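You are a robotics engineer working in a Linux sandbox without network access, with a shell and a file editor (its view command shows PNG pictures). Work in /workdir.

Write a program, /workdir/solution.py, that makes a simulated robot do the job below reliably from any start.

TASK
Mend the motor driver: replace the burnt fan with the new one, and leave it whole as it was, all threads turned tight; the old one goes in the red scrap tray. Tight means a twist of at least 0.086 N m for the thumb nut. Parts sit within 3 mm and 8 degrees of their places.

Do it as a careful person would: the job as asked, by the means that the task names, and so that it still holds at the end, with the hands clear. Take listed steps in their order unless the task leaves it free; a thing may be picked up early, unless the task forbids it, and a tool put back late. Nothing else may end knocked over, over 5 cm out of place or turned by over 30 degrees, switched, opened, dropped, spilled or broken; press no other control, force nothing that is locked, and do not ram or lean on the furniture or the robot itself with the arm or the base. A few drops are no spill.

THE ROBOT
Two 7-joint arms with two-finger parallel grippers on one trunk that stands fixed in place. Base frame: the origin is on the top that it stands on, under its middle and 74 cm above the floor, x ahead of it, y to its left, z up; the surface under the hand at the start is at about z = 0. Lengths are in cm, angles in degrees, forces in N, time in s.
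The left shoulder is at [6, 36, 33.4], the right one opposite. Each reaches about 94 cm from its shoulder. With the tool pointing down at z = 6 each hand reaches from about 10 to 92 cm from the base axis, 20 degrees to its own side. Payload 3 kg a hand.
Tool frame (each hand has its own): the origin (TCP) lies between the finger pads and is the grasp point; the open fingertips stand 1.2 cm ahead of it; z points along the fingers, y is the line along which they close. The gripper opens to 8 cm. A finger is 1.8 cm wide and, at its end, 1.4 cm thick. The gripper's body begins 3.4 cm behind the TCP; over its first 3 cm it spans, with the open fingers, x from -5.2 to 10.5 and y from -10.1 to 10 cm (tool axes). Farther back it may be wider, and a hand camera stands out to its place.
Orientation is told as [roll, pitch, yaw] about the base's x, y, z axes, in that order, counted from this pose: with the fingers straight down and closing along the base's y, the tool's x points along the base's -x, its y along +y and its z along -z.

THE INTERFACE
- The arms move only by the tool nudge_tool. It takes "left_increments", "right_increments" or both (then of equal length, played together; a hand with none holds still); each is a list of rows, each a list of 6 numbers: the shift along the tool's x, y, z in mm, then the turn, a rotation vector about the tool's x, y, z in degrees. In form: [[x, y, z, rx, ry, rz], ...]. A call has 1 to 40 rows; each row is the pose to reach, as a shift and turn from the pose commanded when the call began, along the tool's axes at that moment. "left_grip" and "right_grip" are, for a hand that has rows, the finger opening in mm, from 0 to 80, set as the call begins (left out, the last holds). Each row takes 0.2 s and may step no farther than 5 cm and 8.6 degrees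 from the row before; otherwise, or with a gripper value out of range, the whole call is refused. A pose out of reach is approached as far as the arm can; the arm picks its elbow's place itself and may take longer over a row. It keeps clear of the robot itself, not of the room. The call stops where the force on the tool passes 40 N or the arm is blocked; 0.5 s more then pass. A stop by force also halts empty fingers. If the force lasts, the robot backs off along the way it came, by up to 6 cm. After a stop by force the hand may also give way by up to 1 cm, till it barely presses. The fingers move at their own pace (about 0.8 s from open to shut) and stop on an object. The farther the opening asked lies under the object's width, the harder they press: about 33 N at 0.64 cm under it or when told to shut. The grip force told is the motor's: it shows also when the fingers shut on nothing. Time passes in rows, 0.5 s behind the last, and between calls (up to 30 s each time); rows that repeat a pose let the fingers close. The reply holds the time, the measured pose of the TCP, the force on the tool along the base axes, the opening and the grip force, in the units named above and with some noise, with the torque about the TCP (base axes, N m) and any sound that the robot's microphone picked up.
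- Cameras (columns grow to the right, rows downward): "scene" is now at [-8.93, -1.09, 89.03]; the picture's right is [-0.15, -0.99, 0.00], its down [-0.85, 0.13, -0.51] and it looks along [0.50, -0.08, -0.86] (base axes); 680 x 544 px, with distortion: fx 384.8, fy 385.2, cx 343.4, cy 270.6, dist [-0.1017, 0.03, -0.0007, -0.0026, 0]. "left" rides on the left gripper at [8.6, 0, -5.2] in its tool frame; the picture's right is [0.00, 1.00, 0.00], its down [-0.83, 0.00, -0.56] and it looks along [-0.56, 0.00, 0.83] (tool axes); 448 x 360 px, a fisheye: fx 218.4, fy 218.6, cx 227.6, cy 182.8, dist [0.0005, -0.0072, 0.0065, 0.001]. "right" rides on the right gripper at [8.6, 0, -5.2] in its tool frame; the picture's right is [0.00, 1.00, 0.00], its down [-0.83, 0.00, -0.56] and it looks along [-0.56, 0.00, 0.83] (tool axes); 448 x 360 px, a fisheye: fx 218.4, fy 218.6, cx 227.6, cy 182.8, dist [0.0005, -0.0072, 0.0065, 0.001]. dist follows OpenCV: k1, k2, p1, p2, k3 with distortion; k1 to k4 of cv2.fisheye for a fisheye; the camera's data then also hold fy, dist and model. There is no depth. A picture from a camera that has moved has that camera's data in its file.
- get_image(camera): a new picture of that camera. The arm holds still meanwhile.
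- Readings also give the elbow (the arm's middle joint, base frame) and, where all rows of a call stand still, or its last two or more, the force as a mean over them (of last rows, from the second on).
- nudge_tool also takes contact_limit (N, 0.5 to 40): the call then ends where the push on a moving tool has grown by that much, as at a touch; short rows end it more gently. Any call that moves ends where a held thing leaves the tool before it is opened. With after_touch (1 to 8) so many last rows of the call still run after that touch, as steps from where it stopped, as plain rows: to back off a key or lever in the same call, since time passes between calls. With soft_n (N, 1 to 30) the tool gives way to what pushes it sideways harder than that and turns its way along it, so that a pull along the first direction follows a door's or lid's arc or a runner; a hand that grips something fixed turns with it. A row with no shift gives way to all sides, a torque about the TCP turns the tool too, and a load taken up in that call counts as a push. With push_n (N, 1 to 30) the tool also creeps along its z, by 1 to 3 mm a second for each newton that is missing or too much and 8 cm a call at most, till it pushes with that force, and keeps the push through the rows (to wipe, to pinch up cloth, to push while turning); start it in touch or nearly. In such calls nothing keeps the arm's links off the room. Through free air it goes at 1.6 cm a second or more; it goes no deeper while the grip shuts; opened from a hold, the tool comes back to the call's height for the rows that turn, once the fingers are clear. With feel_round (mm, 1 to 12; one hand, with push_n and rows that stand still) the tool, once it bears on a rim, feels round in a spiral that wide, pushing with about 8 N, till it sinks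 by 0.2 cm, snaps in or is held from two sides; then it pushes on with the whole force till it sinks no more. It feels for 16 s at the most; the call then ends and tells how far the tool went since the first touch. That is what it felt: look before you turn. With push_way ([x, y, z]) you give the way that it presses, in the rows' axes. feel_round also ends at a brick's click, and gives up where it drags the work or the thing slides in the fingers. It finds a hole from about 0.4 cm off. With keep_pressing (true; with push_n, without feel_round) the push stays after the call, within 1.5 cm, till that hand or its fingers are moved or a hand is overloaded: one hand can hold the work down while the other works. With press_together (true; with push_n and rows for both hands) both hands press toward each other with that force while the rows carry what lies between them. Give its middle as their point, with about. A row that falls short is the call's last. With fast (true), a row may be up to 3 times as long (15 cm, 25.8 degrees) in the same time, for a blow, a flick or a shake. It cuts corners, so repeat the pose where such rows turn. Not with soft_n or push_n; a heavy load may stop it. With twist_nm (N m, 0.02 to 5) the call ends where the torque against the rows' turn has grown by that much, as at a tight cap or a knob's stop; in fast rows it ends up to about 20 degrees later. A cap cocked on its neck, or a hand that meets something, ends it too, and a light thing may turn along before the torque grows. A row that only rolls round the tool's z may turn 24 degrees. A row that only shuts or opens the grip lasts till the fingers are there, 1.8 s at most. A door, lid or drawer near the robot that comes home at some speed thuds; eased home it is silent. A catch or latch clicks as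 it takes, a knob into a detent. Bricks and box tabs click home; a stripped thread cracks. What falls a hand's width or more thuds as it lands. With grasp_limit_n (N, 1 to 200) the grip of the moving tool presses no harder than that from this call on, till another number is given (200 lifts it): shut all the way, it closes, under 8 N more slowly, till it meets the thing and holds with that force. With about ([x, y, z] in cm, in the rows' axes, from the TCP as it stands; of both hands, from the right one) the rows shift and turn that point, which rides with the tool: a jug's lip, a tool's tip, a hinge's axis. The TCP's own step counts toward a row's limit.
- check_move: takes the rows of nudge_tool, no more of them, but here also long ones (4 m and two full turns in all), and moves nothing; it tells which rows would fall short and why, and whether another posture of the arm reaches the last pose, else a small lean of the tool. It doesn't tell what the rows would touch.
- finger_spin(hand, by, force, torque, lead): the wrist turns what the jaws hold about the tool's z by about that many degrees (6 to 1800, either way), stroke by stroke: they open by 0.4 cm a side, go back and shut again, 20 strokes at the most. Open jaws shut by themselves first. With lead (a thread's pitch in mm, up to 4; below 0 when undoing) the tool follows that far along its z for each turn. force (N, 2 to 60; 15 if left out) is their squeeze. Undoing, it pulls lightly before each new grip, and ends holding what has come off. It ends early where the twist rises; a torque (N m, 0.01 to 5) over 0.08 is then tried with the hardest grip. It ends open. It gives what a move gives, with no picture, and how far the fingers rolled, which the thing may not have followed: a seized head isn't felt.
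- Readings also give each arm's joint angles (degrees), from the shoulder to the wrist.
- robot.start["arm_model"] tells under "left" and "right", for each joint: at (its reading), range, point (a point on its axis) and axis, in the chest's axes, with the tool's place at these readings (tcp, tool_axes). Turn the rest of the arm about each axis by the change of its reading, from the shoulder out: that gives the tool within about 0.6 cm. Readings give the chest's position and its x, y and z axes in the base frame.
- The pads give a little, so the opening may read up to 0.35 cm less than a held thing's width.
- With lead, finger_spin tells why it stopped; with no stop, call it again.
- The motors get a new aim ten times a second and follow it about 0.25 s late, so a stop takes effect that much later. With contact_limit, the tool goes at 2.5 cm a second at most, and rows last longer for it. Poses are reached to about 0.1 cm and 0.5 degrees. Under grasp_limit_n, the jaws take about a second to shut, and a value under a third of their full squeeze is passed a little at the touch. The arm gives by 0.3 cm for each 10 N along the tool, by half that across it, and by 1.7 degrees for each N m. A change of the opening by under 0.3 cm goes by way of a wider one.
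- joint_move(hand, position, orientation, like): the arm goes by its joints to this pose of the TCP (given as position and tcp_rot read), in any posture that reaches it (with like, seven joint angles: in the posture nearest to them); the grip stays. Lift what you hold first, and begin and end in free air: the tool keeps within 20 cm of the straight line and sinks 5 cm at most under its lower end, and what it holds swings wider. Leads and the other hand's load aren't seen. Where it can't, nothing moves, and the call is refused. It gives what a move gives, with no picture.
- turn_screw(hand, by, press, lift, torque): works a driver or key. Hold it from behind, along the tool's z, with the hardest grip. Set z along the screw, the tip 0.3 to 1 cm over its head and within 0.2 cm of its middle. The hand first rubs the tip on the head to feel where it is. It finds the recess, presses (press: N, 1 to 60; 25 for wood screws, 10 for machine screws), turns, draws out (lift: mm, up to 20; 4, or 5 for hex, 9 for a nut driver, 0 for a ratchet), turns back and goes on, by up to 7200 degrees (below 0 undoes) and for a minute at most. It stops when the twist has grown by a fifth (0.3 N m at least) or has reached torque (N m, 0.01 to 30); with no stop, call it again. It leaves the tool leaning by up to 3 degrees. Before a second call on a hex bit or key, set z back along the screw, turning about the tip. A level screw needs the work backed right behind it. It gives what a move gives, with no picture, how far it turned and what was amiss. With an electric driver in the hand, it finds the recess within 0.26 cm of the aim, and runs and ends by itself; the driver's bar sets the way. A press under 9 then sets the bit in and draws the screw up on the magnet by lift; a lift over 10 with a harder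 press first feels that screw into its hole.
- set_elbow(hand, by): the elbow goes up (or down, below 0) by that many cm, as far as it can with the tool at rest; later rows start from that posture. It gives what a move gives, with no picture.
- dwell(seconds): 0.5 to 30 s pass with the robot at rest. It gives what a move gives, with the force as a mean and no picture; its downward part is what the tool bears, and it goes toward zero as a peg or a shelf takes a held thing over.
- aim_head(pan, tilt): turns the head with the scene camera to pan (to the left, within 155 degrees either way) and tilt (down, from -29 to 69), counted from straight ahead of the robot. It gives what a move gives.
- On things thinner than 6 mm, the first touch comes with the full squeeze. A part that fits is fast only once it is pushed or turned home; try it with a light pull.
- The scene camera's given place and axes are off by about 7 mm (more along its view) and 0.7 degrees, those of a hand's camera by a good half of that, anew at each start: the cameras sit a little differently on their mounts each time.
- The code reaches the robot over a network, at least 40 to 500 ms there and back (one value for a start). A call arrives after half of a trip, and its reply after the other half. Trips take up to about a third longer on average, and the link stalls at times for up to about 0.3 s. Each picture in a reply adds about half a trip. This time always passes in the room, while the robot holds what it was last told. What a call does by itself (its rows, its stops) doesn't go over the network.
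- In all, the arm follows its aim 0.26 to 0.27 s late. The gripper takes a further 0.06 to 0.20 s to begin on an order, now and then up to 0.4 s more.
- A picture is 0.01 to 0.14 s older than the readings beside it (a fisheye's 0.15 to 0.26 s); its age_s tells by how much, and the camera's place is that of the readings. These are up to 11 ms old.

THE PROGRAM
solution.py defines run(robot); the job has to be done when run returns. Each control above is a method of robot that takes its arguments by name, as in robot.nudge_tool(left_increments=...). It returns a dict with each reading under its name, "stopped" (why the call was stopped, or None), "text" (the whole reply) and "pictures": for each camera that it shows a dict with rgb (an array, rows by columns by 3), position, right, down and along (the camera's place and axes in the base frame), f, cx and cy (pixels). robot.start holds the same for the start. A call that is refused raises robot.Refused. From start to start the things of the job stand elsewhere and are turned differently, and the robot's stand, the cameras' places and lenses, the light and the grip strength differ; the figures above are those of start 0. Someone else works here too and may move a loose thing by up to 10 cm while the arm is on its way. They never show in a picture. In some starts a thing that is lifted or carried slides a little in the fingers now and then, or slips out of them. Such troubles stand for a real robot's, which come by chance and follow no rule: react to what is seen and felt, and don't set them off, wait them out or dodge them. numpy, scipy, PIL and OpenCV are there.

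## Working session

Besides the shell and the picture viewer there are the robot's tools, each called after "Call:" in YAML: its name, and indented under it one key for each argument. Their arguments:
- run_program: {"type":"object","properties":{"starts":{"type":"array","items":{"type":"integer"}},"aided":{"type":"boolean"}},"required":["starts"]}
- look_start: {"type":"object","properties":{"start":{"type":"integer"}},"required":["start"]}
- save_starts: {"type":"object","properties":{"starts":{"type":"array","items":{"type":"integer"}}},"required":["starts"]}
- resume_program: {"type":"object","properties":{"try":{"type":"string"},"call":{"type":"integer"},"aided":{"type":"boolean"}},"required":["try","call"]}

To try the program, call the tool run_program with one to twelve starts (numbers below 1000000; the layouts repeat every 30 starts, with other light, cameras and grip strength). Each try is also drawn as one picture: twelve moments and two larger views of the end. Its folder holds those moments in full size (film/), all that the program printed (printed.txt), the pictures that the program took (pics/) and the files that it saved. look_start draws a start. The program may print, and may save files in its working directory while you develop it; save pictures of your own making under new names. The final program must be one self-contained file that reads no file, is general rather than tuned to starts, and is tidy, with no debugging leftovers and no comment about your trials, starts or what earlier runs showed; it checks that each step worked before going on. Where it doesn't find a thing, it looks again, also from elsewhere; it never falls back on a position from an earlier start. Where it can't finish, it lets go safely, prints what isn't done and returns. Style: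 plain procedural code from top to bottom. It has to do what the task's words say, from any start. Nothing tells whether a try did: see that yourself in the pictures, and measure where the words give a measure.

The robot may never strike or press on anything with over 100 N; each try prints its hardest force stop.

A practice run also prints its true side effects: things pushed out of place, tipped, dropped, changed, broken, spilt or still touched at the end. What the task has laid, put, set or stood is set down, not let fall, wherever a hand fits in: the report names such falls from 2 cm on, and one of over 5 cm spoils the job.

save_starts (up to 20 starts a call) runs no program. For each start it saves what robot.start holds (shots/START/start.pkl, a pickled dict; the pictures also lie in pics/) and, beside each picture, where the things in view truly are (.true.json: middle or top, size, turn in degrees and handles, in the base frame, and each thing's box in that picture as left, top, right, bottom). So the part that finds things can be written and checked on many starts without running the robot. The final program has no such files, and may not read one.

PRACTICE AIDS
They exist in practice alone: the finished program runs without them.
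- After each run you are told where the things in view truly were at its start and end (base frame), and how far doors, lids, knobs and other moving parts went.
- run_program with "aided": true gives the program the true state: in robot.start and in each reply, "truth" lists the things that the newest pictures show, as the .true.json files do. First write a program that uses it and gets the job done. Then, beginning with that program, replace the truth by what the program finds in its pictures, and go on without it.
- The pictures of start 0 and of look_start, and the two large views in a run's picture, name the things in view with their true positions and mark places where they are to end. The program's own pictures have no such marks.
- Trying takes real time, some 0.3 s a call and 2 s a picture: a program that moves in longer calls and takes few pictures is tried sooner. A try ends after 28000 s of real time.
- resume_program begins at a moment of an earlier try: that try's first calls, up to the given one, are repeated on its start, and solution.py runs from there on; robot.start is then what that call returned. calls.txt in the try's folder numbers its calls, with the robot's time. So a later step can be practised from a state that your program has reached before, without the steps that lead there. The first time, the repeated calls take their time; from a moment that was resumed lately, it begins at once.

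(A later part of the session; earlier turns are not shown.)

```bash
cd /workdir; for s in 300 301 302 305 307; do echo == $s; n=$(grep -n "LET FALL" runs/035_start$s/printed.txt | cut -d: -f1); sed -n "$n,+110p" runs/035_start$s/printed.txt | grep -n "LET FALL\|Setback\|close_on\|let_go\|> put_on\|> put_down\|> pick_up\|settled\|truth\|TRUE\|thud\|sound" | cut -c1-260 | head -14; done; cat dev/log.py | head -80
```

```text
== 300
1:   580   LET FALL
4:Setback: the burnt fan has slipped out of the fingers.
23:   604    settled (pic pic pic pic) burnt fan [24.96,-28.02,0.4,50.14,0.0,0.0] -> [24.96,-28.02,0.4,-39.86,0.0,0.0] 
25:   604  > pick_up burnt fan
53:   643  > put_down 
71:   663   > pick_up new fan
== 301
1:   614   LET FALL
4:Setback: the burnt fan has slipped out of the fingers.
22:   638    settled (pic pic pic pic) burnt fan [26.54,-23.55,0.59,-5.09,-4.89,-0.64] -> [26.46,-23.53,0.59,-5.15,0.0,0.0] 
24:   638  > pick_up burnt fan
43:   678  > put_down 
61:   700   > pick_up new fan
== 302
1:   582   LET FALL
4:Setback: the burnt fan has slipped out of the fingers.
30:   604    settled (pic pic pic pic) burnt fan [30.38,-30.88,0.4,-7.41,0.0,0.0] -> [30.38,-30.88,0.4,-7.41,0.0,0.0] 
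32:   604  > pick_up burnt fan
51:   638  > put_down 
69:   659   > pick_up new fan
105:   726      settled (pic pic pic pic) new fan [37.71,7.02,2.12,-178.66,-1.64,-178.62] -> [37.68,7.0,0.12,-88.62,0.0,0.0] 
== 305
1:   565   LET FALL
4:Setback: the burnt fan has slipped out of the fingers.
22:   586    settled (pic pic pic pic) burnt fan [26.56,-20.78,0.47,178.45,1.97,-0.25] -> [26.52,-20.78,0.47,-1.54,0.0,0.0] 
24:   586  > pick_up burnt fan
45:Setback: the burnt fan has slipped out of the fingers.
64:   637    settled (pic pic pic pic) burnt fan [26.07,-18.58,2.4,-151.58,-0.65,-179.55] -> [26.06,-18.6,0.4,28.42,0.0,0.0] 
66:   637  > pick_up burnt fan
== 307
1:   592   LET FALL
4:Setback: the burnt fan has slipped out of the fingers.
22:   616    settled (pic pic pic pic) burnt fan [28.6,-21.68,2.46,172.27,0.39,178.89] -> [28.61,-21.66,0.46,-7.72,0.0,0.0] 
24:   616  > pick_up burnt fan
43:   654  > put_down 
61:   676   > pick_up new fan


# ================= development logging
import time as _time, functools as _ft
_depth = [0]
def _v(T):
    return np.round(np.r_[T[:3, 3], Rotation.from_matrix(T[:3, :3]).as_euler("ZYX", degrees=True)], 2).tolist()
def _s(a):
    if isinstance(a, np.ndarray) and a.shape == (4, 4): return str(_v(a)).replace(' ', '')
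    if isinstance(a, (tuple, list)) and len(a) < 5: return '(' + ' '.join(_s(b) for b in a) + ')'
    if isinstance(a, dict) and 'rgb' in a: return 'pic'
    if isinstance(a, (float, np.floating)): return '%.2f' % a
    if isinstance(a, (str, int, bool, np.bool_)) or a is None: return str(a)
    return ''
def _p(*a): print('%6.0f' % readings.get('time_s', 0), ' ' * _depth[0], *a, flush=True)
def _extra(r):
    return ' / '.join(l for l in r['text'].split('\n') if l and not l.startswith(('left_', 'right_', 'chest', 'head', 'time_s', 'left joints', 'right joints')))[:200]
def _wrap(name, enter=False, state=None):
    f = globals()[name]
    @_ft.wraps(f)
    def g(*a, **k):
        args = ' '.join(filter(None, (_s(x) for x in a))) + ''.join(' %s=%s' % i for i in k.items())
        if enter: _p('>', name, args); _depth[0] += 1
        try: r = f(*a, **k)
        except Setback as e:
            _p('!', name, args, e); raise
        finally: _depth[0] -= enter
        if not enter or r is not None or state: _p(name, args, '->', _s(r), state(*a) if state else '')
        return r
    globals()[name] = g
def _hand(robot=None, h='left', *a):
    h = h if h in ('left', 'right') else 'left'
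    return 'at %s j3 %.0f gap %.2f F%s T%s %s' % (_s(hand_pose(h)), readings[h + '_joint angles'][2], finger_gap(h), readings[h + '_ft_force'], readings[h + '_ft_torque'][2], _extra(readings))
for _n in ('locate', 'examine', 'take_off', 'put_on', 'pick_up', 'put_down', 'search', 'survey_again', 'unscrew', 'slip_over_studs', 'tighten', 'calibrate', 'slide'): _wrap(_n, True)
for _n in ('best_grip', 'best_slide', 'resting_place', 'is_seated', 'is_on_studs', 'is_bare', 'spotted', 'aligned_by_lid', 'survey'): _wrap(_n)
for _n in ('fallen_pose', 'settled', 'likeliest'): _wrap(_n)
_wrap('tray_seen', state=lambda p, n: _s(places[n]))
for _n in ('glide', 'rise', 'press', 'spin', 'settle', 'travelled', 'set_grip', 'roll_hand'): _wrap(_n, state=_hand)
for _n in ('take_hold', 'follow_slide'): _wrap(_n, state=lambda *a: _s(held['pose']))
_swing = swing
def swing(robot, hand, goal, angles):
    try: ok = _swing(robot, hand, goal, angles)
    except Setback as e:
        _p('swing ended', e, _hand(robot, hand), 'goal', _s(goal)); raise
    if not ok: _p('REFUSED', hand, _s(goal), np.round(angles))
    elif _extra(readings): _p('swing said', _extra(readings))
    return ok
_nudge = nudge
def nudge(robot, hand, rows, **o):
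    r = _nudge(robot, hand, rows, **o)
    if o.get('push_n') and np.abs(rows).max() > 0: _p('DRAG', len(rows), _hand(robot, hand))
    return r
def can_glide(robot, hand, goal):
    text = robot.check_move(**{hand + "_increments": rows_to(hand, goal, 5).tolist()})['text']
    ok = "every row is in reach" in text
    _p('can_glide', hand, _s(goal), ok, '' if ok else (text.replace('\n', ' / ')[:420], readings[hand + '_joint angles']))
    return ok
_route = route
def route(hand, goal, refused):
    t = _time.process_time(); way = _route(hand, goal, refused)
    if way is None or len(way) > 1: _p('route', way and [np.round(_v(p)[:4]).astype(int).tolist() for p, a in way], 'cpu %.1f' % (_time.process_time() - t), readings[hand + '_joint angles'] if way is None else '')
    return way
_picture = picture
_seen = {}; _log = []
def picture(robot, camera):
    noted(robot.dwell(seconds=0.5)); check_hold(robot)
    r = robot.get_image(camera=camera)
    out = []
    for t in r.get('truth', []):
        if 'centre' in t and 'rotor' not in t['name']:
            key = (t['name'], tuple(t['centre']), t['yaw'], t['tilt'])
            if key not in _seen: _seen[key] = 1; out.append('%s %s y%s t%s' % key)
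    _seen['n'] = _seen.get('n', 0) + 1
    _p('picture', _seen['n'], camera, '; '.join(out))
    pic = r['pictures'][camera]
    place = (given_place(pic) if camera == "scene" else hand_pose(camera)) @ cameras[camera]
    _log.append(dict(camera=camera, place=place, hand=None if camera == 'scene' else hand_pose(camera), places=dict(places), held=dict(held), mounted=list(mounted), truth=r.get('truth'), readings={k: v for k, v in readings.items() if k not in ('pictures', 'truth')}, time=readings['time_s']))
    return prepared(pic, place)
_run = run
def run(robot):
```

```bash
cd /workdir; ls runs/035_start300 runs | head -40; for s in 300 301; do echo == $s; n=$(grep -n "LET FALL" runs/035_start$s/printed.txt | cut -d: -f1); sed -n "$((n+20)),+52p" runs/035_start$s/printed.txt | cut -c1-230; done
```

```text
runs:
003_start0
004_start0
005_start0
006_start0
007_start0
008_start0
009_start0
010_start0
011_start0
012_start0
013_start0
014_start10
014_start2
014_start24
014_start7
015_start24
016_start2
016_start5
016_start7
017_start0
017_start2
017_start7
018_start2
019_start2
020_start2
021_start2
022_start1
022_start10
022_start11
022_start12
022_start13
022_start14
022_start3
022_start4
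022_start6
022_start7
022_start8
022_start9
023_start1
== 300
   604    fallen_pose (pic pic pic pic) burnt fan 1.50 -> ([24.96,-28.02,0.4,50.14,0.0,0.0] 0.43) 
   604    fallen_pose (pic pic pic pic) burnt fan 1.50 -> ([24.96,-28.02,2.4,-129.86,0.0,-180.0] 0.43) 
   604    settled (pic pic pic pic) burnt fan [24.96,-28.02,0.4,50.14,0.0,0.0] -> [24.96,-28.02,0.4,-39.86,0.0,0.0] 
   604   examine burnt fan 11 -> True 
   604  > pick_up burnt fan
   604   is_on_studs burnt fan -> False 
   604   best_grip burnt fan () -> (left [0.0,0.0,1.7,0.0,0.0,0.0] 5.60 None) 
   614   travelled left [24.96,-28.02,13.0,-39.86,0.0,0.0] -> True at [24.99,-28.01,13.01,-39.7,-0.3,0.0] j3 1 gap 5.64 F[0.1, -0.4, 0.5] T-0.03 
   615   set_grip left 5.60 -> None at [24.96,-28.02,12.98,-39.9,-0.3,-0.0] j3 1 gap 5.64 F[0.4, 0.2, 0.5] T-0.02 
   616   picture 30 left 
   616   tray_seen pic scrap tray -> True [26.18,-28.92,0.0,6.28,-0.0,-0.0]
   616   likeliest pic burnt fan 0.15 -> ([25.0,-28.04,0.4,-23.41,0.0,0.0] 0.64) 
   616   spotted pic burnt fan 0.15 -> [25.0,-28.04,0.4,-23.41,0.0,0.0] 
   616   best_grip burnt fan () -> (left [0.0,0.0,1.7,0.0,0.0,0.0] 6.20 None) 
   616   is_on_studs burnt fan -> False 
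   616   best_grip burnt fan () -> (left [0.0,0.0,1.7,0.0,0.0,0.0] 6.20 None) 
   619   travelled left [25.0,-28.04,13.0,-23.41,0.0,0.0] -> True at [25.01,-28.03,12.98,-23.1,0.0,0.0] j3 0 gap 5.64 F[0.2, 0.3, 0.0] T-0.02 
   620   set_grip left 6.20 -> None at [25.01,-28.05,13.0,-23.2,0.0,0.0] j3 0 gap 6.23 F[-0.3, 0.1, -0.5] T0.01 
   621   picture 31 left 
   621   tray_seen pic scrap tray -> True [26.13,-28.94,0.0,6.22,-0.0,-0.0]
   621   likeliest pic burnt fan 0.15 -> ([24.99,-28.04,0.4,-23.16,0.0,-0.0] 0.63) 
   621   spotted pic burnt fan 0.15 -> [24.99,-28.04,0.4,-23.16,0.0,-0.0] 
   621   best_grip burnt fan () -> (left [0.0,0.0,1.7,0.0,0.0,0.0] 6.20 None) 
   621   can_glide left [24.99,-28.04,2.1,-23.16,0.0,-0.0] True 
   623   settle left [24.99,-28.04,13.0,-23.16,0.0,-0.0] -> None at [25.01,-28.05,13.0,-23.2,0.0,0.0] j3 0 gap 6.23 F[0.6, 0.2, 0.8] T-0.02 
   627   glide left [24.99,-28.04,4.9,-23.16,0.0,-0.0] -> True at [24.91,-28.0,4.91,-23.2,0.0,0.0] j3 0 gap 6.23 F[0.7, 0.4, 0.7] T-0.04 
   628   picture 32 left 
   634   settle left [24.97,-28.04,4.4,-23.52,0.0,0.0] -> None at [25.0,-28.02,4.36,-23.2,0.0,0.0] j3 0 gap 6.23 F[0.7, 0.2, 0.3] T0.02 
   636   glide left [24.97,-28.04,2.1,-23.52,0.0,0.0] 0.30 4 -> True at [25.0,-28.02,2.09,-23.7,0.0,0.0] j3 0 gap 6.23 F[-0.2, 0.7, 0.1] T0.03 
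   638   set_grip left 0 -> None at [24.99,-28.02,2.09,-23.7,0.0,0.0] j3 0 gap 4.94 F[0.4, -0.2, 0.4] T0.0 
   638   take_hold left burnt fan [24.97,-28.04,0.4,-23.52,0.0,0.0] [0.0,0.0,1.7,0.0,0.0,0.0] -> None [-0.01,0.0,-1.69,0.0,0.0,0.0]
   643   glide left [24.99,-28.02,13.0,-23.7,0.0,0.0] touch=12 -> True at [24.93,-28.05,13.0,-23.7,0.0,0.0] j3 1 gap 4.93 F[-0.3, 0.0, -0.9] T0.03 
   643  > put_down 
   643   resting_place burnt fan -> [26.13,-28.94,0.4,-23.78,-0.0,0.0] 
   645   travelled left [26.14,-28.94,13.0,-23.78,-0.0,0.0] -> True at [26.11,-28.93,13.0,-23.7,0.0,0.0] j3 1 gap 4.93 F[0.2, -0.4, -0.4] T0.03 
   645   can_glide left [26.14,-28.94,2.09,-23.78,-0.0,0.0] True 
   646   picture 33 left burnt fan (25.8, -28.8, 11.7) y-114.0 t2
   646   follow_slide pic -> None [-0.04,-0.0,-2.22,-0.0,-0.0,-0.0]
   646   tray_seen pic scrap tray -> True [26.15,-28.94,0.0,6.28,-0.0,0.0]
   650   glide left [26.19,-28.96,5.82,-23.72,0.0,0.0] touch=4 -> True at [26.21,-28.95,5.8,-23.7,0.0,0.0] j3 1 gap 4.93 F[0.8, -0.3, -0.4] T-0.02 
   651   picture 34 left burnt fan (25.9, -28.8, 4.5) y-114.0 t2
   651   follow_slide pic -> None [-0.1,-0.0,-2.19,-0.0,-0.0,-0.0]
   653   glide left [26.24,-28.98,3.09,-23.72,0.0,0.0] touch=4 -> True at [26.23,-28.94,3.12,-23.7,0.0,0.0] j3 1 gap 4.93 F[0.4, 0.1, -0.2] T-0.01 
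   655   glide left [26.24,-28.98,1.99,-23.72,0.0,0.0] 0.08 2.50 -> False at [26.23,-28.99,2.78,-23.7,0.0,0.0] j3 1 gap 4.93 F[-0.6, 0.8, 0.6] T-0.01 stopped in row 8 (left hand): the force on the tool changed by as much as was as
   657   set_grip left 6.00 -> None at [26.23,-28.99,2.78,-23.7,0.0,0.0] j3 1 gap 6.04 F[0.1, -0.7, 0.2] T0.0 
   662   rise left 13.00 -> None at [26.23,-29.02,13.0,-23.7,0.0,0.0] j3 2 gap 6.04 F[0.3, -0.5, -1.0] T0.01 
   663   picture 35 left burnt fan (25.9, -28.8, 1.4) y-114.0 t0
   663   likeliest pic burnt fan 0.15 -> ([26.28,-29.03,0.4,-23.55,0.0,0.0] 0.66) 
   663   spotted pic burnt fan 0.15 -> [26.28,-29.03,0.4,-23.55,0.0,0.0] 
   663  > slip_over_studs new fan
   663   > pick_up new fan
   663    is_on_studs new fan -> False 
   663    best_slide new fan () -> (left [0.17,-0.06,3.49,159.4,30.0,-0.0] 0 [-4.83,1.29,0.0,0.0,0.0,0.0]) 
== 301
   638    fallen_pose (pic pic pic pic) burnt fan 1.50 -> ([26.43,-23.46,2.51,167.52,1.15,-178.01] 0.44) 
   638    settled (pic pic pic pic) burnt fan [26.54,-23.55,0.59,-5.09,-4.89,-0.64] -> [26.46,-23.53,0.59,-5.15,0.0,0.0] 
   638   examine burnt fan 11 -> True 
   638  > pick_up burnt fan
   638   is_on_studs burnt fan -> False 
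   638   best_grip burnt fan () -> (left [0.0,0.0,1.7,0.0,0.0,0.0] 6.20 None) 
   650   travelled left [26.46,-23.53,13.0,-5.15,0.0,0.0] -> True at [26.44,-23.52,12.99,-5.1,0.1,-0.1] j3 0 gap 5.62 F[0.4, 0.5, 0.1] T0.02 
   651   set_grip left 6.20 -> None at [26.45,-23.51,12.98,-5.2,0.1,-0.1] j3 0 gap 6.22 F[-0.2, 0.2, -0.2] T0.01 
   652   picture 30 left 
   652   tray_seen pic scrap tray -> True [28.05,-23.5,0.0,19.18,-0.0,0.0]
   652   likeliest pic burnt fan 0.15 -> ([26.31,-23.48,0.4,-11.14,0.0,0.0] 0.65) 
   652   spotted pic burnt fan 0.15 -> [26.31,-23.48,0.4,-11.14,0.0,0.0] 
   652   best_grip burnt fan () -> (left [0.0,0.0,1.7,0.0,0.0,0.0] 6.20 None) 
   652   can_glide left [26.31,-23.48,2.1,-11.14,0.0,0.0] True 
   656   settle left [26.31,-23.48,13.0,-11.14,0.0,0.0] -> None at [26.3,-23.5,13.11,-11.1,0.1,-0.1] j3 2 gap 6.22 F[0.2, 0.9, 0.9] T0.02 
   660   glide left [26.31,-23.48,4.9,-11.14,0.0,0.0] -> True at [26.39,-23.52,4.97,-11.1,0.1,-0.1] j3 2 gap 6.22 F[1.1, -0.5, 0.0] T0.01 
   662   picture 31 left 
   669   settle left [26.31,-23.47,4.4,-11.12,-0.0,0.0] -> None at [26.3,-23.51,4.39,-11.1,0.1,-0.1] j3 2 gap 6.22 F[0.4, 1.0, -0.4] T-0.03 
   671   glide left [26.31,-23.47,2.1,-11.12,-0.0,0.0] 0.30 4 -> True at [26.29,-23.46,2.17,-11.1,0.1,-0.1] j3 2 gap 6.22 F[0.0, 0.7, 0.7] T-0.01 
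   673   set_grip left 0 -> None at [26.28,-23.45,2.16,-11.1,0.1,-0.1] j3 2 gap 4.92 F[-0.9, 0.3, 0.4] T0.02 
   673   take_hold left burnt fan [26.31,-23.47,0.4,-11.12,-0.0,0.0] [0.0,0.0,1.7,0.0,0.0,0.0] -> None [0.03,0.0,-1.76,0.0,-0.1,0.0]
   678   glide left [26.28,-23.45,13.0,-11.1,0.1,-0.1] touch=12 -> True at [26.26,-23.49,12.9,-11.1,0.1,-0.1] j3 2 gap 4.92 F[0.6, 0.6, -0.2] T0.06 
   678  > put_down 
   678   resting_place burnt fan -> [28.05,-23.5,0.4,-10.82,-0.0,0.0] 
   680   travelled left [28.02,-23.49,13.0,-10.82,0.1,0.0] -> True at [28.0,-23.52,13.03,-10.7,0.1,0.0] j3 2 gap 4.92 F[-0.2, -0.4, -0.9] T0.01 
   680   can_glide left [28.02,-23.49,2.16,-10.82,0.1,0.0] True 
   681   picture 32 left burnt fan (27.6, -23.4, 12.3) y-101.0 t0
   681   follow_slide pic -> None [0.01,-0.0,-1.75,-0.0,-0.1,0.0]
   681   tray_seen pic scrap tray -> True [28.01,-23.51,0.0,19.37,-0.0,0.0]
   686   glide left [28.0,-23.51,5.35,-10.63,0.1,-0.0] touch=4 -> True at [28.0,-23.48,5.35,-10.7,0.0,-0.1] j3 2 gap 4.92 F[-0.6, -0.5, 0.2] T0.03 
   687   picture 33 left burnt fan (27.6, -23.4, 4.6) y-101.0 t0
   687   follow_slide pic -> None [0.01,-0.0,-1.74,-0.0,-0.1,0.0]
   690   glide left [28.0,-23.51,2.64,-10.63,0.1,-0.0] touch=4 -> True at [28.02,-23.49,2.66,-10.7,0.0,0.0] j3 2 gap 4.92 F[-0.4, -0.7, 0.2] T0.01 
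   692   glide left [28.0,-23.51,1.54,-10.63,0.1,-0.0] 0.08 2.50 -> False at [27.91,-23.54,2.16,-10.8,0.2,-0.1] j3 2 gap 4.92 F[-0.1, 0.1, 0.0] T0.01 stopped in row 8 (left hand): the force on the tool changed by as much as was as
   694   set_grip left 6.00 -> None at [27.92,-23.54,2.16,-10.8,0.2,-0.1] j3 2 gap 6.04 F[0.3, 0.6, 0.5] T0.0 
   699   rise left 13.00 -> None at [28.05,-23.51,12.98,-10.8,0.2,-0.1] j3 3 gap 6.04 F[0.4, -0.1, -0.4] T-0.01 
   700   picture 34 left burnt fan (27.5, -23.5, 1.4) y-101.0 t0
   700   likeliest pic burnt fan 0.15 -> ([27.96,-23.55,0.4,-10.78,-0.0,-0.0] 0.66) 
   700   spotted pic burnt fan 0.15 -> [27.96,-23.55,0.4,-10.78,-0.0,-0.0] 
   700  > slip_over_studs new fan
   700   > pick_up new fan
   700    is_on_studs new fan -> False 
   700    ! best_slide new fan () no hand reaches the new fan
   700    best_slide new fan () -> (right [-0.0,0.0,3.2,68.07,0.0,-0.0] 0 [-1.41,1.41,0.0,0.0,0.0,0.0]) 
   700    > calibrate right
   700     rise left 13.00 -> None at [28.05,-23.52,12.99,-10.8,0.2,-0.1] j3 3 gap 6.04 F[0.1, -0.1, -0.1] T-0.01 
   700     route [[24, -16, 16, -11], [10, 78, 48, 90]] cpu 0.5 
   729     travelled left [10.0,78.0,48.0,90.0,0.0,0.0] -> True at [10.04,78.02,48.02,89.9,0.0,0.1] j3 -2 gap 6.04 F[-0.6, -0.1, 0.3] T-0.02 
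   732     travelled right [36.7,1.33,19.0,0.14,-0.0,-0.0] -> True at [36.71,1.34,19.01,0.0,0.0,-0.1] j3 4 gap 8.01 F[-0.2, 0.2, -0.8] T-0.01 
   733     picture 35 right 
   735     travelled right [32.3,1.17,13.0,0.19,0.0,-0.0] -> True at [32.31,1.18,12.95,0.0,0.0,-0.1] j3 0 gap 8.01 F[1.0, -0.5, 0.0] T0.03 
   736     picture 36 right 
   740     travelled right [32.3,3.17,13.0,90.19,0.0,0.0] -> True at [32.26,3.17,12.98,90.3,0.1,0.1] j3 6 gap 8.01 F[-0.4, 0.0, -0.2] T-0.03 
```

```bash
cd /workdir; ls runs/035_start300; ls runs | tail -25 | tr '\n' ' '; for s in 300 301 302 303 304 305 306 307 311 329; do echo == $s; n=$(grep -n "LET FALL" runs/035_start$s/printed.txt | cut -d: -f1); sed -n "$((n-4)),+14p" runs/035_start$s/printed.txt | grep "picture.*burnt\|LET FALL\|set_grip" | cut -c1-200 | head -5;  sed -n "$n,+130p" runs/035_start$s/printed.txt | grep "take_hold left burnt\|Setback" | cut -c1-150; done
```

```text
calls.txt
film
film.png
log.pkl
pics
printed.txt
solution.py
032_start107 032_start108 032_start109 032_start118 032_start119 033_start101 033_start102 033_start118 033_start119 033_start218 033_start221 033_start233 033_start234 033_start239 034_start101 035_start300 035_start301 035_start302 035_start303 035_start304 035_start305 035_start306 035_start307 035_start311 035_start329 == 300
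   578   picture 25 left burnt fan (25.7, -28.7, 12.0) y-113.0 t0
   580   LET FALL
   582   set_grip left 5.60 -> None at [24.98,-28.03,12.97,-23.4,0.3,-0.1] j3 1 gap 5.64 F[-1.3, 0.0, 0.1] T0.02 
   585    picture 26 left burnt fan (24.6, -27.9, 1.4) y-113.0 t0
Setback: the burnt fan has slipped out of the fingers.
   638   take_hold left burnt fan [24.97,-28.04,0.4,-23.52,0.0,0.0] [0.0,0.0,1.7,0.0,0.0,0.0] -> None [-0.01,0.0,-1.69,0.0,0.0,0.0]
== 301
   612   picture 25 left burnt fan (27.4, -23.0, 11.6) y-101.0 t2
   614   LET FALL
   617   set_grip left 5.60 -> None at [29.0,-24.01,12.97,-11.4,0.1,-0.1] j3 1 gap 5.62 F[-0.5, -0.8, -0.8] T-0.03 
   619    picture 26 left burnt fan (25.9, -23.4, 1.4) y-101.0 t0
Setback: the burnt fan has slipped out of the fingers.
   673   take_hold left burnt fan [26.31,-23.47,0.4,-11.12,-0.0,0.0] [0.0,0.0,1.7,0.0,0.0,0.0] -> None [0.03,0.0,-1.76,0.0,-0.1,0.0]
== 302
   579   picture 25 left burnt fan (32.4, -30.9, 12.3) y-97.0 t0
   582   LET FALL
   584   set_grip left 5.60 -> None at [30.58,-30.82,13.05,-6.9,0.2,0.0] j3 1 gap 5.63 F[0.2, -0.4, -1.5] T0.0 
   586    picture 26 left burnt fan (30.0, -30.8, 1.4) y-97.0 t0
Setback: the burnt fan has slipped out of the fingers.
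   633   take_hold left burnt fan [30.39,-30.86,0.4,-7.39,-0.0,-0.0] [0.0,0.0,1.7,0.0,0.0,0.0] -> None [0.0,0.0,-1.66,0.0,0.1,0.0]
== 303
   566   picture 25 left burnt fan (24.8, -13.1, 12.2) y-92.0 t0
   568   LET FALL
   570   set_grip left 5.60 -> None at [24.43,-11.76,12.99,-2.2,-0.3,0.1] j3 -1 gap 5.63 F[0.2, 0.6, 0.2] T0.0 
   572    picture 26 left burnt fan (24.0, -11.7, 1.4) y-92.0 t0
Setback: the burnt fan has slipped out of the fingers.
   616   take_hold left burnt fan [24.46,-11.77,0.4,-2.25,-0.0,0.0] [0.0,0.0,1.7,0.0,0.0,0.0] -> None [0.02,0.0,-1.68,0.0,0.2,0.0]
== 304
   591   picture 25 left burnt fan (24.0, -20.8, 12.3) y-102.0 t0
   593   LET FALL
   596   set_grip left 5.60 -> None at [25.7,-23.1,12.97,-12.1,0.0,-0.2] j3 0 gap 5.63 F[-1.0, -0.1, -0.3] T0.0 
   598    picture 26 left burnt fan (25.2, -23.0, 1.4) y-102.0 t0
Setback: the burnt fan has slipped out of the fingers.
   640   take_hold left burnt fan [25.63,-23.12,0.4,-12.26,-0.0,-0.0] [0.0,2.0,2.78,-90.0,0.0,0.0] -> None [2.01,0.0,-2.76,90.0,0.0,-0.0]
== 305
   563   picture 25 left burnt fan (27.1, -19.8, 12.4) y-97.0 t0
   565   LET FALL
   567   set_grip left 5.60 -> None at [26.41,-20.73,12.93,-6.8,0.3,-0.1] j3 2 gap 5.65 F[-0.5, 0.3, 0.4] T-0.04 
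   569    picture 26 left burnt fan (26.0, -20.7, 1.4) y-97.0 t0
Setback: the burnt fan has slipped out of the fingers.
   611   take_hold left burnt fan [26.44,-20.76,0.4,-6.9,-0.0,0.0] [0.0,0.0,1.7,0.0,0.0,0.0] -> None [-0.08,0.0,-1.73,0.0,0.3,0.0]
Setback: the burnt fan has slipped out of the fingers.
== 306
   594   picture 25 left burnt fan (23.0, -21.2, 12.3) y-100.0 t0
   596   LET FALL
   599   set_grip left 5.60 -> None at [23.33,-20.21,12.99,-10.2,-0.2,-0.2] j3 0 gap 5.65 F[-0.9, 0.2, -0.5] T0.0 
   601    picture 26 left burnt fan (22.9, -20.1, 1.4) y-100.0 t0
Setback: the burnt fan has slipped out of the fingers.
   648   take_hold left burnt fan [23.32,-20.23,0.4,-10.33,0.0,0.0] [0.0,0.0,1.7,0.0,0.0,0.0] -> None [-0.06,0.0,-1.61,0.0,0.2,0.0]
== 307
   590   picture 25 left burnt fan (28.3, -22.1, 12.2) y-97.0 t0
   592   LET FALL
   595   set_grip left 5.60 -> None at [28.45,-21.67,13.04,-6.7,0.3,-0.0] j3 2 gap 5.64 F[0.2, -0.4, -0.6] T0.0 
   597    picture 26 left burnt fan (28.1, -21.6, 1.4) y-95.0 t0
Setback: the burnt fan has slipped out of the fingers.
   649   take_hold left burnt fan [28.53,-21.65,0.4,-5.17,-0.0,0.0] [0.0,0.0,1.7,0.0,0.0,0.0] -> None [0.06,0.0,-1.73,0.0,0.1,0.0]
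== 311
   568   picture 25 left burnt fan (22.4, -22.5, 12.3) y-91.0 t0
   570   LET FALL
   573   set_grip left 5.60 -> None at [24.73,-22.79,12.98,-1.1,0.2,0.1] j3 2 gap 5.64 F[0.6, -0.3, -0.7] T0.0 
   575    picture 26 left burnt fan (24.3, -22.8, 1.4) y-92.0 t0
Setback: the burnt fan has slipped out of the fingers.
   621   take_hold left burnt fan [24.7,-22.83,0.4,-1.43,-0.0,0.0] [0.0,0.0,1.7,0.0,0.0,0.0] -> None [-0.09,0.0,-1.79,0.0,-0.1,0.0]
== 329
   571   picture 25 left burnt fan (30.8, -19.4, 12.3) y-85.0 t0
   573   LET FALL
   576   set_grip left 5.60 -> None at [29.32,-21.24,12.99,4.9,0.2,-0.0] j3 2 gap 5.62 F[0.4, 0.1, -0.1] T-0.02 
   578    picture 26 left burnt fan (28.7, -21.4, 1.4) y-83.0 t0
Setback: the burnt fan has slipped out of the fingers.
   628   take_hold left burnt fan [29.12,-21.32,0.4,7.11,-0.0,-0.0] [0.0,0.0,1.97,0.0,0.0,0.0] -> None [-0.06,0.0,-2.02,0.0,0.1,0.0]
```

```bash
cd /workdir; for s in 300 301 302 303 304 305 306 307 311 329; do echo == $s; n=$(grep -n "LET FALL" runs/035_start$s/printed.txt | cut -d: -f1); sed -n "$((n+5)),+150p" runs/035_start$s/printed.txt | sed '/> slip_over_studs/,$d' | grep "take_hold left burnt\|Setback\|follow_slide\|picture.*burnt\|0.08 2.50" | cut -c1-150; done
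```

```text
== 300
   585    picture 26 left burnt fan (24.6, -27.9, 1.4) y-113.0 t0
   638   take_hold left burnt fan [24.97,-28.04,0.4,-23.52,0.0,0.0] [0.0,0.0,1.7,0.0,0.0,0.0] -> None [-0.01,0.0,-1.69,0.0,0.0,0.0]
   646   picture 33 left burnt fan (25.8, -28.8, 11.7) y-114.0 t2
   646   follow_slide pic -> None [-0.04,-0.0,-2.22,-0.0,-0.0,-0.0]
   651   picture 34 left burnt fan (25.9, -28.8, 4.5) y-114.0 t2
   651   follow_slide pic -> None [-0.1,-0.0,-2.19,-0.0,-0.0,-0.0]
   655   glide left [26.24,-28.98,1.99,-23.72,0.0,0.0] 0.08 2.50 -> False at [26.23,-28.99,2.78,-23.7,0.0,0.0] j3 1 gap 4.93 F[-0.6, 0.8, 0.6] T-0.01 
   663   picture 35 left burnt fan (25.9, -28.8, 1.4) y-114.0 t0
== 301
   619    picture 26 left burnt fan (25.9, -23.4, 1.4) y-101.0 t0
   673   take_hold left burnt fan [26.31,-23.47,0.4,-11.12,-0.0,0.0] [0.0,0.0,1.7,0.0,0.0,0.0] -> None [0.03,0.0,-1.76,0.0,-0.1,0.0]
   681   picture 32 left burnt fan (27.6, -23.4, 12.3) y-101.0 t0
   681   follow_slide pic -> None [0.01,-0.0,-1.75,-0.0,-0.1,0.0]
   687   picture 33 left burnt fan (27.6, -23.4, 4.6) y-101.0 t0
   687   follow_slide pic -> None [0.01,-0.0,-1.74,-0.0,-0.1,0.0]
   692   glide left [28.0,-23.51,1.54,-10.63,0.1,-0.0] 0.08 2.50 -> False at [27.91,-23.54,2.16,-10.8,0.2,-0.1] j3 2 gap 4.92 F[-0.1, 0.1, 0.0] T0.01 
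   700   picture 34 left burnt fan (27.5, -23.5, 1.4) y-101.0 t0
== 302
   586    picture 26 left burnt fan (30.0, -30.8, 1.4) y-97.0 t0
   633   take_hold left burnt fan [30.39,-30.86,0.4,-7.39,-0.0,-0.0] [0.0,0.0,1.7,0.0,0.0,0.0] -> None [0.0,0.0,-1.66,0.0,0.1,0.0]
   641   picture 32 left burnt fan (32.2, -30.7, 12.4) y-97.0 t0
   641   follow_slide pic -> None [-0.03,0.01,-1.62,0.0,0.1,-0.0]
   646   picture 33 left burnt fan (32.1, -30.6, 4.4) y-97.0 t0
   646   follow_slide pic -> None [-0.03,0.01,-1.62,0.0,0.1,-0.0]
   651   glide left [32.41,-30.7,1.42,-7.09,-0.1,0.0] 0.08 2.50 -> False at [32.52,-30.72,2.06,-7.0,-0.1,-0.0] j3 -0 gap 4.94 F[0.3, -0.5, 0.6] T0.02 
   659   picture 34 left burnt fan (32.1, -30.7, 1.4) y-97.0 t0
== 303
   572    picture 26 left burnt fan (24.0, -11.7, 1.4) y-92.0 t0
   616   take_hold left burnt fan [24.46,-11.77,0.4,-2.25,-0.0,0.0] [0.0,0.0,1.7,0.0,0.0,0.0] -> None [0.02,0.0,-1.68,0.0,0.2,0.0]
   624   picture 32 left burnt fan (24.8, -13.2, 12.1) y-92.0 t1
   624   follow_slide pic -> None [-0.09,-0.01,-1.89,0.0,0.2,0.0]
   629   picture 33 left burnt fan (24.9, -13.1, 4.5) y-92.0 t1
   629   follow_slide pic -> None [-0.09,-0.01,-1.88,0.0,0.2,0.0]
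   632   glide left [25.33,-13.13,1.68,-2.17,-0.2,-0.0] 0.08 2.50 -> False at [25.35,-13.15,2.4,-2.2,-0.1,0.0] j3 0 gap 4.92 F[-0.3, 0.5, 0.2] T-0.03 
   640   picture 34 left burnt fan (24.9, -13.1, 1.4) y-92.0 t0
== 304
   598    picture 26 left burnt fan (25.2, -23.0, 1.4) y-102.0 t0
   640   take_hold left burnt fan [25.63,-23.12,0.4,-12.26,-0.0,-0.0] [0.0,2.0,2.78,-90.0,0.0,0.0] -> None [2.01,0.0,-2.76,90.0,0.0,-0.0]
   648   picture 32 left burnt fan (24.1, -20.5, 11.2) y-73.0 t0
   648   follow_slide pic -> None [1.97,-0.0,-2.72,90.0,-0.0,-0.0]
   653   picture 33 left burnt fan (23.9, -20.1, 4.6) y-74.0 t0
   653   follow_slide pic -> None [1.97,-0.01,-2.72,90.0,-0.0,-0.0]
   657   glide left [23.82,-18.12,2.52,-73.9,0.0,-0.0] 0.08 2.50 -> False at [23.88,-18.14,3.16,-73.9,0.0,0.0] j3 -0 gap 4.88 F[0.1, 0.0, 0.9] T0.03 s
   664   picture 34 left burnt fan (24.1, -20.2, 1.4) y-74.0 t0
== 305
   569    picture 26 left burnt fan (26.0, -20.7, 1.4) y-97.0 t0
   611   take_hold left burnt fan [26.44,-20.76,0.4,-6.9,-0.0,0.0] [0.0,0.0,1.7,0.0,0.0,0.0] -> None [-0.08,0.0,-1.73,0.0,0.3,0.0]
Setback: the burnt fan has slipped out of the fingers.
   621    picture 32 left burnt fan (25.7, -18.7, 1.4) y-56.0 t0
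   705   take_hold left burnt fan [26.07,-18.45,0.4,34.04,-0.0,0.0] [0.0,0.0,1.7,0.0,0.0,0.0] -> None [-0.0,0.0,-1.69,0.0,-0.0,0.0]
   712   picture 44 left burnt fan (27.0, -19.8, 12.3) y-67.0 t0
   712   follow_slide pic -> None [-0.02,0.01,-1.64,-0.0,-0.0,0.0]
   718   picture 45 left burnt fan (26.9, -20.0, 4.6) y-67.0 t0
   718   follow_slide pic -> None [-0.02,0.01,-1.65,-0.0,-0.0,0.0]
   722   glide left [27.29,-19.74,1.45,23.25,0.0,-0.0] 0.08 2.50 -> False at [27.31,-19.74,2.08,23.3,0.0,0.0] j3 1 gap 4.92 F[-0.3, -0.4, -0.8] T0.02 
   730   picture 46 left burnt fan (26.9, -19.9, 1.4) y-67.0 t0
== 306
   601    picture 26 left burnt fan (22.9, -20.1, 1.4) y-100.0 t0
   648   take_hold left burnt fan [23.32,-20.23,0.4,-10.33,0.0,0.0] [0.0,0.0,1.7,0.0,0.0,0.0] -> None [-0.06,0.0,-1.61,0.0,0.2,0.0]
   656   picture 32 left burnt fan (23.3, -21.4, 12.4) y-99.0 t0
   656   follow_slide pic -> None [0.04,-0.01,-1.62,0.0,0.2,-0.0]
   661   picture 33 left burnt fan (23.2, -21.3, 4.6) y-99.0 t0
   661   follow_slide pic -> None [0.03,-0.01,-1.61,0.0,0.2,-0.0]
   666   glide left [23.55,-21.4,1.41,-9.69,-0.2,0.0] 0.08 2.50 -> False at [23.57,-21.48,2.03,-9.5,-0.2,-0.2] j3 1 gap 4.92 F[-0.5, -0.6, 0.0] T0.01 
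   674   picture 34 left burnt fan (23.2, -21.4, 1.4) y-99.0 t0
== 307
   597    picture 26 left burnt fan (28.1, -21.6, 1.4) y-95.0 t0
   649   take_hold left burnt fan [28.53,-21.65,0.4,-5.17,-0.0,0.0] [0.0,0.0,1.7,0.0,0.0,0.0] -> None [0.06,0.0,-1.73,0.0,0.1,0.0]
   657   picture 32 left burnt fan (28.1, -22.0, 12.2) y-97.0 t0
   657   follow_slide pic -> None [0.02,0.0,-1.69,-0.0,0.1,0.0]
   663   picture 33 left burnt fan (28.1, -22.0, 4.6) y-97.0 t0
   663   follow_slide pic -> None [0.02,0.01,-1.69,-0.0,0.1,0.0]
   668   glide left [28.44,-22.06,1.49,-6.76,-0.1,-0.0] 0.08 2.50 -> False at [28.42,-22.12,2.15,-6.8,-0.1,0.1] j3 0 gap 4.96 F[-0.5, 0.3, -0.1] T-0.0
   676   picture 34 left burnt fan (28.1, -22.1, 1.4) y-97.0 t0
== 311
   575    picture 26 left burnt fan (24.3, -22.8, 1.4) y-92.0 t0
   621   take_hold left burnt fan [24.7,-22.83,0.4,-1.43,-0.0,0.0] [0.0,0.0,1.7,0.0,0.0,0.0] -> None [-0.09,0.0,-1.79,0.0,-0.1,0.0]
   629   picture 32 left burnt fan (23.0, -22.0, 12.1) y-91.0 t0
   629   follow_slide pic -> None [-0.12,0.0,-1.78,-0.0,-0.1,0.0]
   634   picture 33 left burnt fan (22.9, -22.2, 4.7) y-92.0 t0
   634   follow_slide pic -> None [-0.13,-0.0,-1.78,-0.0,-0.1,0.0]
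   639   glide left [23.5,-22.04,1.58,-1.42,0.1,-0.0] 0.08 2.50 -> False at [23.53,-21.94,2.2,-1.2,0.1,0.0] j3 1 gap 4.93 F[0.3, -0.2, 0.3] T-0.02 sto
   646   picture 34 left burnt fan (23.0, -21.9, 1.4) y-91.0 t0
== 329
   578    picture 26 left burnt fan (28.7, -21.4, 1.4) y-83.0 t0
   628   take_hold left burnt fan [29.12,-21.32,0.4,7.11,-0.0,-0.0] [0.0,0.0,1.97,0.0,0.0,0.0] -> None [-0.06,0.0,-2.02,0.0,0.1,0.0]
   635   picture 33 left burnt fan (30.6, -19.3, 12.0) y-86.0 t0
   635   follow_slide pic -> None [-0.08,0.01,-1.98,-0.0,0.1,0.0]
   640   picture 34 left burnt fan (30.4, -19.3, 4.6) y-86.0 t0
   640   follow_slide pic -> None [-0.07,0.01,-1.99,-0.0,0.1,0.0]
   644   glide left [30.91,-19.31,1.79,4.1,-0.1,-0.0] 0.08 2.50 -> False at [30.88,-19.42,2.42,4.0,0.1,0.1] j3 1 gap 4.92 F[-0.1, 0.2, 0.8] T0.04 stop
   652   picture 35 left burnt fan (30.4, -19.5, 1.4) y-87.0 t0
```

```bash
cd /workdir; for s in 307 306; do awk '{print}' runs/035_start$s/calls.txt | awk 'NR<3'; grep -n "" runs/035_start$s/calls.txt | grep -E " 67[0-9]\.| 67[0-9] " | cut -c1-140 | head -6; done; grep -E " 13(2[0-9]|3[0-9])\." runs/035_start304/calls.txt | cut -c1-160; printf 'def run(robot):\n    robot.dwell(seconds=2)\n' > solution.py
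```

```text
1 9.2 s nudge_tool
2 10.7 s nudge_tool
255:255 674.4 s nudge_tool
256:256 675.6 s dwell
257:257 675.8 s get_image
1 9.1 s nudge_tool
2 14.3 s nudge_tool
253:253 672.7 s nudge_tool
254:254 674.0 s dwell
255:255 674.2 s get_image
505 1327.7 s check_move
506 1332.4 s nudge_tool
507 1335.4 s nudge_tool
508 1336.5 s nudge_tool
```

Call:
resume_program:
  try: "035_start307"
  call: 257
  aided: true

```text
start 307: the program ran to its end; ended at 679 s after 1 calls; force stops 0; side effects: driver fan burnt was dropped, not set down; picture: runs/036_start307/film.png
truly, at the start (base frame, cm): new fan middle [20.4, 22.1, 1.0], turned 90.0 degrees; dust filter middle [27.1, 6.3, 7.4], turned -90.0 degrees; fan guard middle [27.1, 6.3, 8.3], turned -90.0 degrees; thumb nut middle [25.1, 8.3, 9.5], turned -90.0 degrees; thumb nut middle [29.1, 4.3, 9.5], turned -90.0 degrees; burnt fan middle [26.7, 6.3, 6.0], turned -90.0 degrees; red scrap tray top [28.6, -22.1, 0.4], turned -67.0 degrees; motor driver leaflet middle [49.5, 15.6, 13.3], turned -92.0 degrees; scrap tray middle [28.6, -22.1, 1.5], turned -67.0 degrees; spares tray middle [20.8, 34.1, 0.7], turned -90.0 degrees; motor driver middle [26.0, 8.8, 4.8], turned -90.0 degrees; new fan rotor middle [20.0, 22.1, 1.0], turned to -0.0 degrees (shut 0.0, open 360.0)
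truly, at the end (base frame, cm): new fan middle [20.4, 22.1, 1.0], turned 90.0 degrees; dust filter middle [36.0, -10.1, 0.5], turned -90.0 degrees; fan guard middle [22.0, -10.0, 0.5], turned -90.0 degrees; thumb nut middle [18.1, -0.1, 0.7], turned 94.0 degrees; thumb nut middle [28.1, -8.0, 0.7], turned 85.0 degrees; burnt fan middle [28.1, -22.1, 1.4], turned -97.0 degrees; red scrap tray top [28.6, -22.1, 0.4], turned -67.0 degrees; burnt fan rotor middle [28.5, -22.1, 1.4], turned to 0.2 degrees (shut 0.0, open 360.0); scrap tray middle [28.6, -22.1, 1.5], turned -67.0 degrees; motor driver middle [26.0, 8.9, 4.8], turned -90.0 degrees; motor driver leaflet middle [49.5, 15.6, 13.3], turned -92.0 degrees
truly, parts that move: new fan rotor turns from 0 (shut) to 360 (open) degrees: -0 at the start, -0 to -0 on the way, -0 at the end; burnt fan rotor turns from 0 (shut) to 360 (open) degrees: 0.2 at the start, 0.2 to 0.2 on the way, 0.2 at the end
```

```bash
cd /workdir; cat solution.py | head -5; ls runs | tail -3; for s in 306 307; do n=$(grep -n "LET FALL" runs/035_start$s/printed.txt | cut -d: -f1); t=$(sed -n "${n}p" runs/035_start$s/printed.txt | awk '{print $1}'); echo == $s $t; awk -v t=$t '$2>t-3 && $2<t+7' runs/035_start$s/calls.txt; done
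```

```text
def run(robot):
    robot.dwell(seconds=2)
035_start311
035_start329
036_start307
== 306 596
212 594.1 s dwell
213 594.3 s get_image
214 595.9 s nudge_tool
215 597.2 s nudge_tool
216 598.6 s nudge_tool
217 599.8 s joint_move
218 601.0 s dwell
219 601.3 s get_image
== 307 592
208 589.3 s check_move
209 590.5 s dwell
210 590.7 s get_image
211 592.1 s nudge_tool
212 593.4 s nudge_tool
213 594.8 s nudge_tool
214 596.0 s joint_move
215 597.3 s dwell
216 597.5 s get_image
```

```bash
cd /workdir; cat dev/x_res.py; sed -n 80,100p dev/log.py; cat build.sh; grep -n "slipped" runs/033_start234/printed.txt | cut -c1-160; n=$(grep -n "Setback: the burnt fan has slipped" runs/033_start234/printed.txt | head -1 | cut -d: -f1); sed -n "$((n-12)),+20p" runs/033_start234/printed.txt | cut -c1-200
```

```text
_ARM = {'left': {'at': [23.2, 6.0, 6.5, 117.83, -0.81, 56.21, 30.12], 'range': [[-164.0, 164.0], [-99.0, 99.0], [-164.0, 164.0], [6.0, 174.0], [-164.0, 164.0], [-33.0, 179.0], [-209.0, 119.0]], 'point': [[6.0, 36.0, 0.0], [6.0, 36.0, 0.0], [9.04, 34.7, 31.43], [16.16, 30.63, 30.57], [47.79, 12.42, 16.07], [47.79, 12.42, 16.07], [55.41, 8.0, 5.37]], 'axis': [[0.0, 0.0, -1.0], [0.3939, 0.9192, 0.0], [-0.0961, 0.0412, -0.9945], [0.4949, 0.8689, -0.0118], [-0.7189, 0.417, 0.5561], [0.5017, 0.865, -0.0001], [0.0001, 0.0, 1.0]], 'slides': [False, False, False, False, False, False, False], 'tcp': [55.41, 8.0, -4.63], 'tool_axes': [[-1.0, 0.0, 0.0001], [0.0, 1.0, 0.0], [-0.0001, 0.0, -1.0]]}, 'right': {'at': [-3.66, -15.26, 1.53, 131.23, 0.27, 64.11, -2.37], 'range': [[-164.0, 164.0], [-99.0, 99.0], [-164.0, 164.0], [6.0, 174.0], [-164.0, 164.0], [-33.0, 179.0], [-209.0, 119.0]], 'point': [[6.0, -36.0, 0.0], [6.0, -36.0, 0.0], [-2.3, -35.47, 30.49], [5.65, -35.76, 32.66], [43.76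, -37.28, 23.26], [43.76, -37.28, 23.26], [52.54, -37.66, 12.55]], 'axis': [[0.0, 0.0, 1.0], [0.0639, 0.998, 0.0], [-0.2626, 0.0168, 0.9647], [0.0381, 0.9993, -0.007], [0.8982, -0.0373, -0.4379], [0.0402, 0.9992, -0.0028], [-0.0015, -0.0027, -1.0]], 'slides': [False, False, False, False, False, False, False], 'tcp': [52.52, -37.69, 2.55], 'tool_axes': [[-1.0, -0.0013, 0.0015], [-0.0013, 1.0, -0.0027], [-0.0015, -0.0027, -1.0]]}}
def _run(robot):
    noted(robot.start); readings.setdefault('arm_model', _ARM); _p(list(robot.start))
    noted(robot.dwell(seconds=0.5))
    for hand in PARKED:
        cameras[hand] = inv(hand_pose(hand)) @ given_place(robot.get_image(camera=hand)['pictures'][hand])
    cameras['scene'] = frame()
    r = robot.get_image(camera='scene'); T = {}
    for t in r['truth']: T.setdefault(t['name'], []).append(t)
    _p({k: [t.get('centre') for t in v] for k, v in T.items()})
    pic = prepared(r['pictures']['scene'], given_place(r['pictures']['scene']))
    if T['burnt fan'][0]['centre'][0] < 26:
        places['driver'] = frame(27.1, -3.7); mounted[:] = []; todo = 'new fan'
        places.update({'filter': frame(40, -18), 'guard': frame(16, -4), 'near nut': frame(36, -11.9), 'far nut': frame(34, -18), 'burnt fan': frame(23.3, -22.1, 0.4, -2)})
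        leads[todo] = frame(*T[todo][0]['centre'])
    else:
        places['driver'] = frame(32.1, 6.3); mounted[:] = ['new fan']; todo = 'filter'
        places.update({'guard': frame(22, -2.1), 'near nut': frame(22, 6), 'far nut': frame(40.1, 0), 'burnt fan': frame(30.8, -19.3, 0.4, 4)})
        leads[todo] = frame(38.9, -4.8)
    survey(pic, ['leaflet', *TRAYS]); _p({k: _s(v) for k, v in places.items()})
    places['driver'] = calibrate(robot, 'left')
    try: put_on(robot, todo)
    except Setback as e: _p('END', e)
def run(robot):
    try: _run(robot)
    finally:
        import pickle; pickle.dump(_log, open('log.pkl', 'wb'))
        print('cameras', {k: _s(v) for k, v in cameras.items() if k != 'lid'})
        print('\n'.join([' ' * 100] * 32))
#!/bin/sh
cd /workdir
cat src/[0-9]_*.py > solution.py
[ "$1" = final ] || cat dev/log.py >> solution.py
[ -n "$2" ] && cat "$2" >> solution.py
python3 -m py_compile solution.py && python3 -m pyflakes solution.py 2>/dev/null; wc -l solution.py
185:   611   swing ended the burnt fan has slipped out of the fingers at [30.84,-19.3,13.37,3.1,0.8,0.5] j3 3 gap 5.62 F[-0.3, 0.5, 0.1] T-0.03  goal [30.44,-22
186:   611   ! travelled left [30.44,-22.44,13.0,3.31,0.1,-0.0] the burnt fan has slipped out of the fingers
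187:   611   ! put_down  the burnt fan has slipped out of the fingers
188:Setback: the burnt fan has slipped out of the fingers.
   595  glide left [27.16,6.35,9.0,0.3,-0.0,0.0] -> True at [27.2,6.4,8.95,0.5,0.0,0.4] j3 5 gap 6.21 F[0.1, -0.3, -0.1] T0.02 
   597  settle left [27.16,6.35,9.0,0.3,-0.0,0.0] -> None at [27.19,6.33,9.16,0.5,0.1,-0.1] j3 6 gap 6.21 F[0.2, -0.5, 1.0] T-0.01 
   600  glide left [27.16,6.35,6.7,0.3,-0.0,0.0] 0.30 4 -> True at [27.14,6.28,6.69,0.0,0.1,-0.1] j3 5 gap 6.21 F[0.7, 0.6, -0.7] T-0.01 
   601  set_grip left 0 -> None at [27.14,6.3,6.7,0.0,0.1,-0.1] j3 5 gap 4.92 F[-0.2, -0.1, 0.0] T-0.02 
   601  take_hold left burnt fan [27.16,6.35,5.0,0.3,-0.0,0.0] [0.0,0.0,1.7,0.0,0.0,0.0] -> None [0.03,0.0,-1.7,0.0,-0.1,0.0]
   606  glide left [27.14,6.3,12.8,0.0,0.1,-0.1] 0.30 12 -> True at [27.1,6.41,12.78,0.0,0.1,-0.1] j3 6 gap 4.88 F[0.5, -1.0, 0.1] T-0.02 
   606  > put_down 
   606   resting_place burnt fan -> [30.46,-22.44,0.4,3.31,-0.0,-0.0] 
   611   set_grip left 5.60 -> None at [30.84,-19.3,13.37,3.1,0.8,0.5] j3 3 gap 5.62 F[-0.3, 0.5, 0.1] T-0.03 
   611   swing ended the burnt fan has slipped out of the fingers at [30.84,-19.3,13.37,3.1,0.8,0.5] j3 3 gap 5.62 F[-0.3, 0.5, 0.1] T-0.03  goal [30.44,-22.44,13.0,3.31,0.1,-0.0]
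   611   ! travelled left [30.44,-22.44,13.0,3.31,0.1,-0.0] the burnt fan has slipped out of the fingers
   611   ! put_down  the burnt fan has slipped out of the fingers
Setback: the burnt fan has slipped out of the fingers.
   611  > search burnt fan
   611   > examine burnt fan 11
   612    travelled left [32.2,-19.39,14.0,0.0,0.0,0.0] -> True at [32.23,-19.4,14.01,0.0,0.1,0.2] j3 1 gap 5.62 F[0.6, 0.2, 0.1] T-0.03 
   613    picture 25 left burnt fan (31.9, -18.5, 1.4) y-84.0 t0
   619    travelled left [29.2,-19.39,14.0,180.0,0.0,0.0] -> True at [29.22,-19.43,13.98,180.0,0.1,-0.1] j3 3 gap 5.62 F[-0.3, 0.1, 0.9] T-0.02 
   620    picture 26 left 
   623    travelled left [30.7,-17.89,14.0,90.0,0.0,0.0] -> True at [30.66,-17.89,13.98,89.9,0.1,-0.2] j3 25 gap 5.62 F[0.0, 0.1, -0.4] T0.0 
   624    picture 27 left 
```

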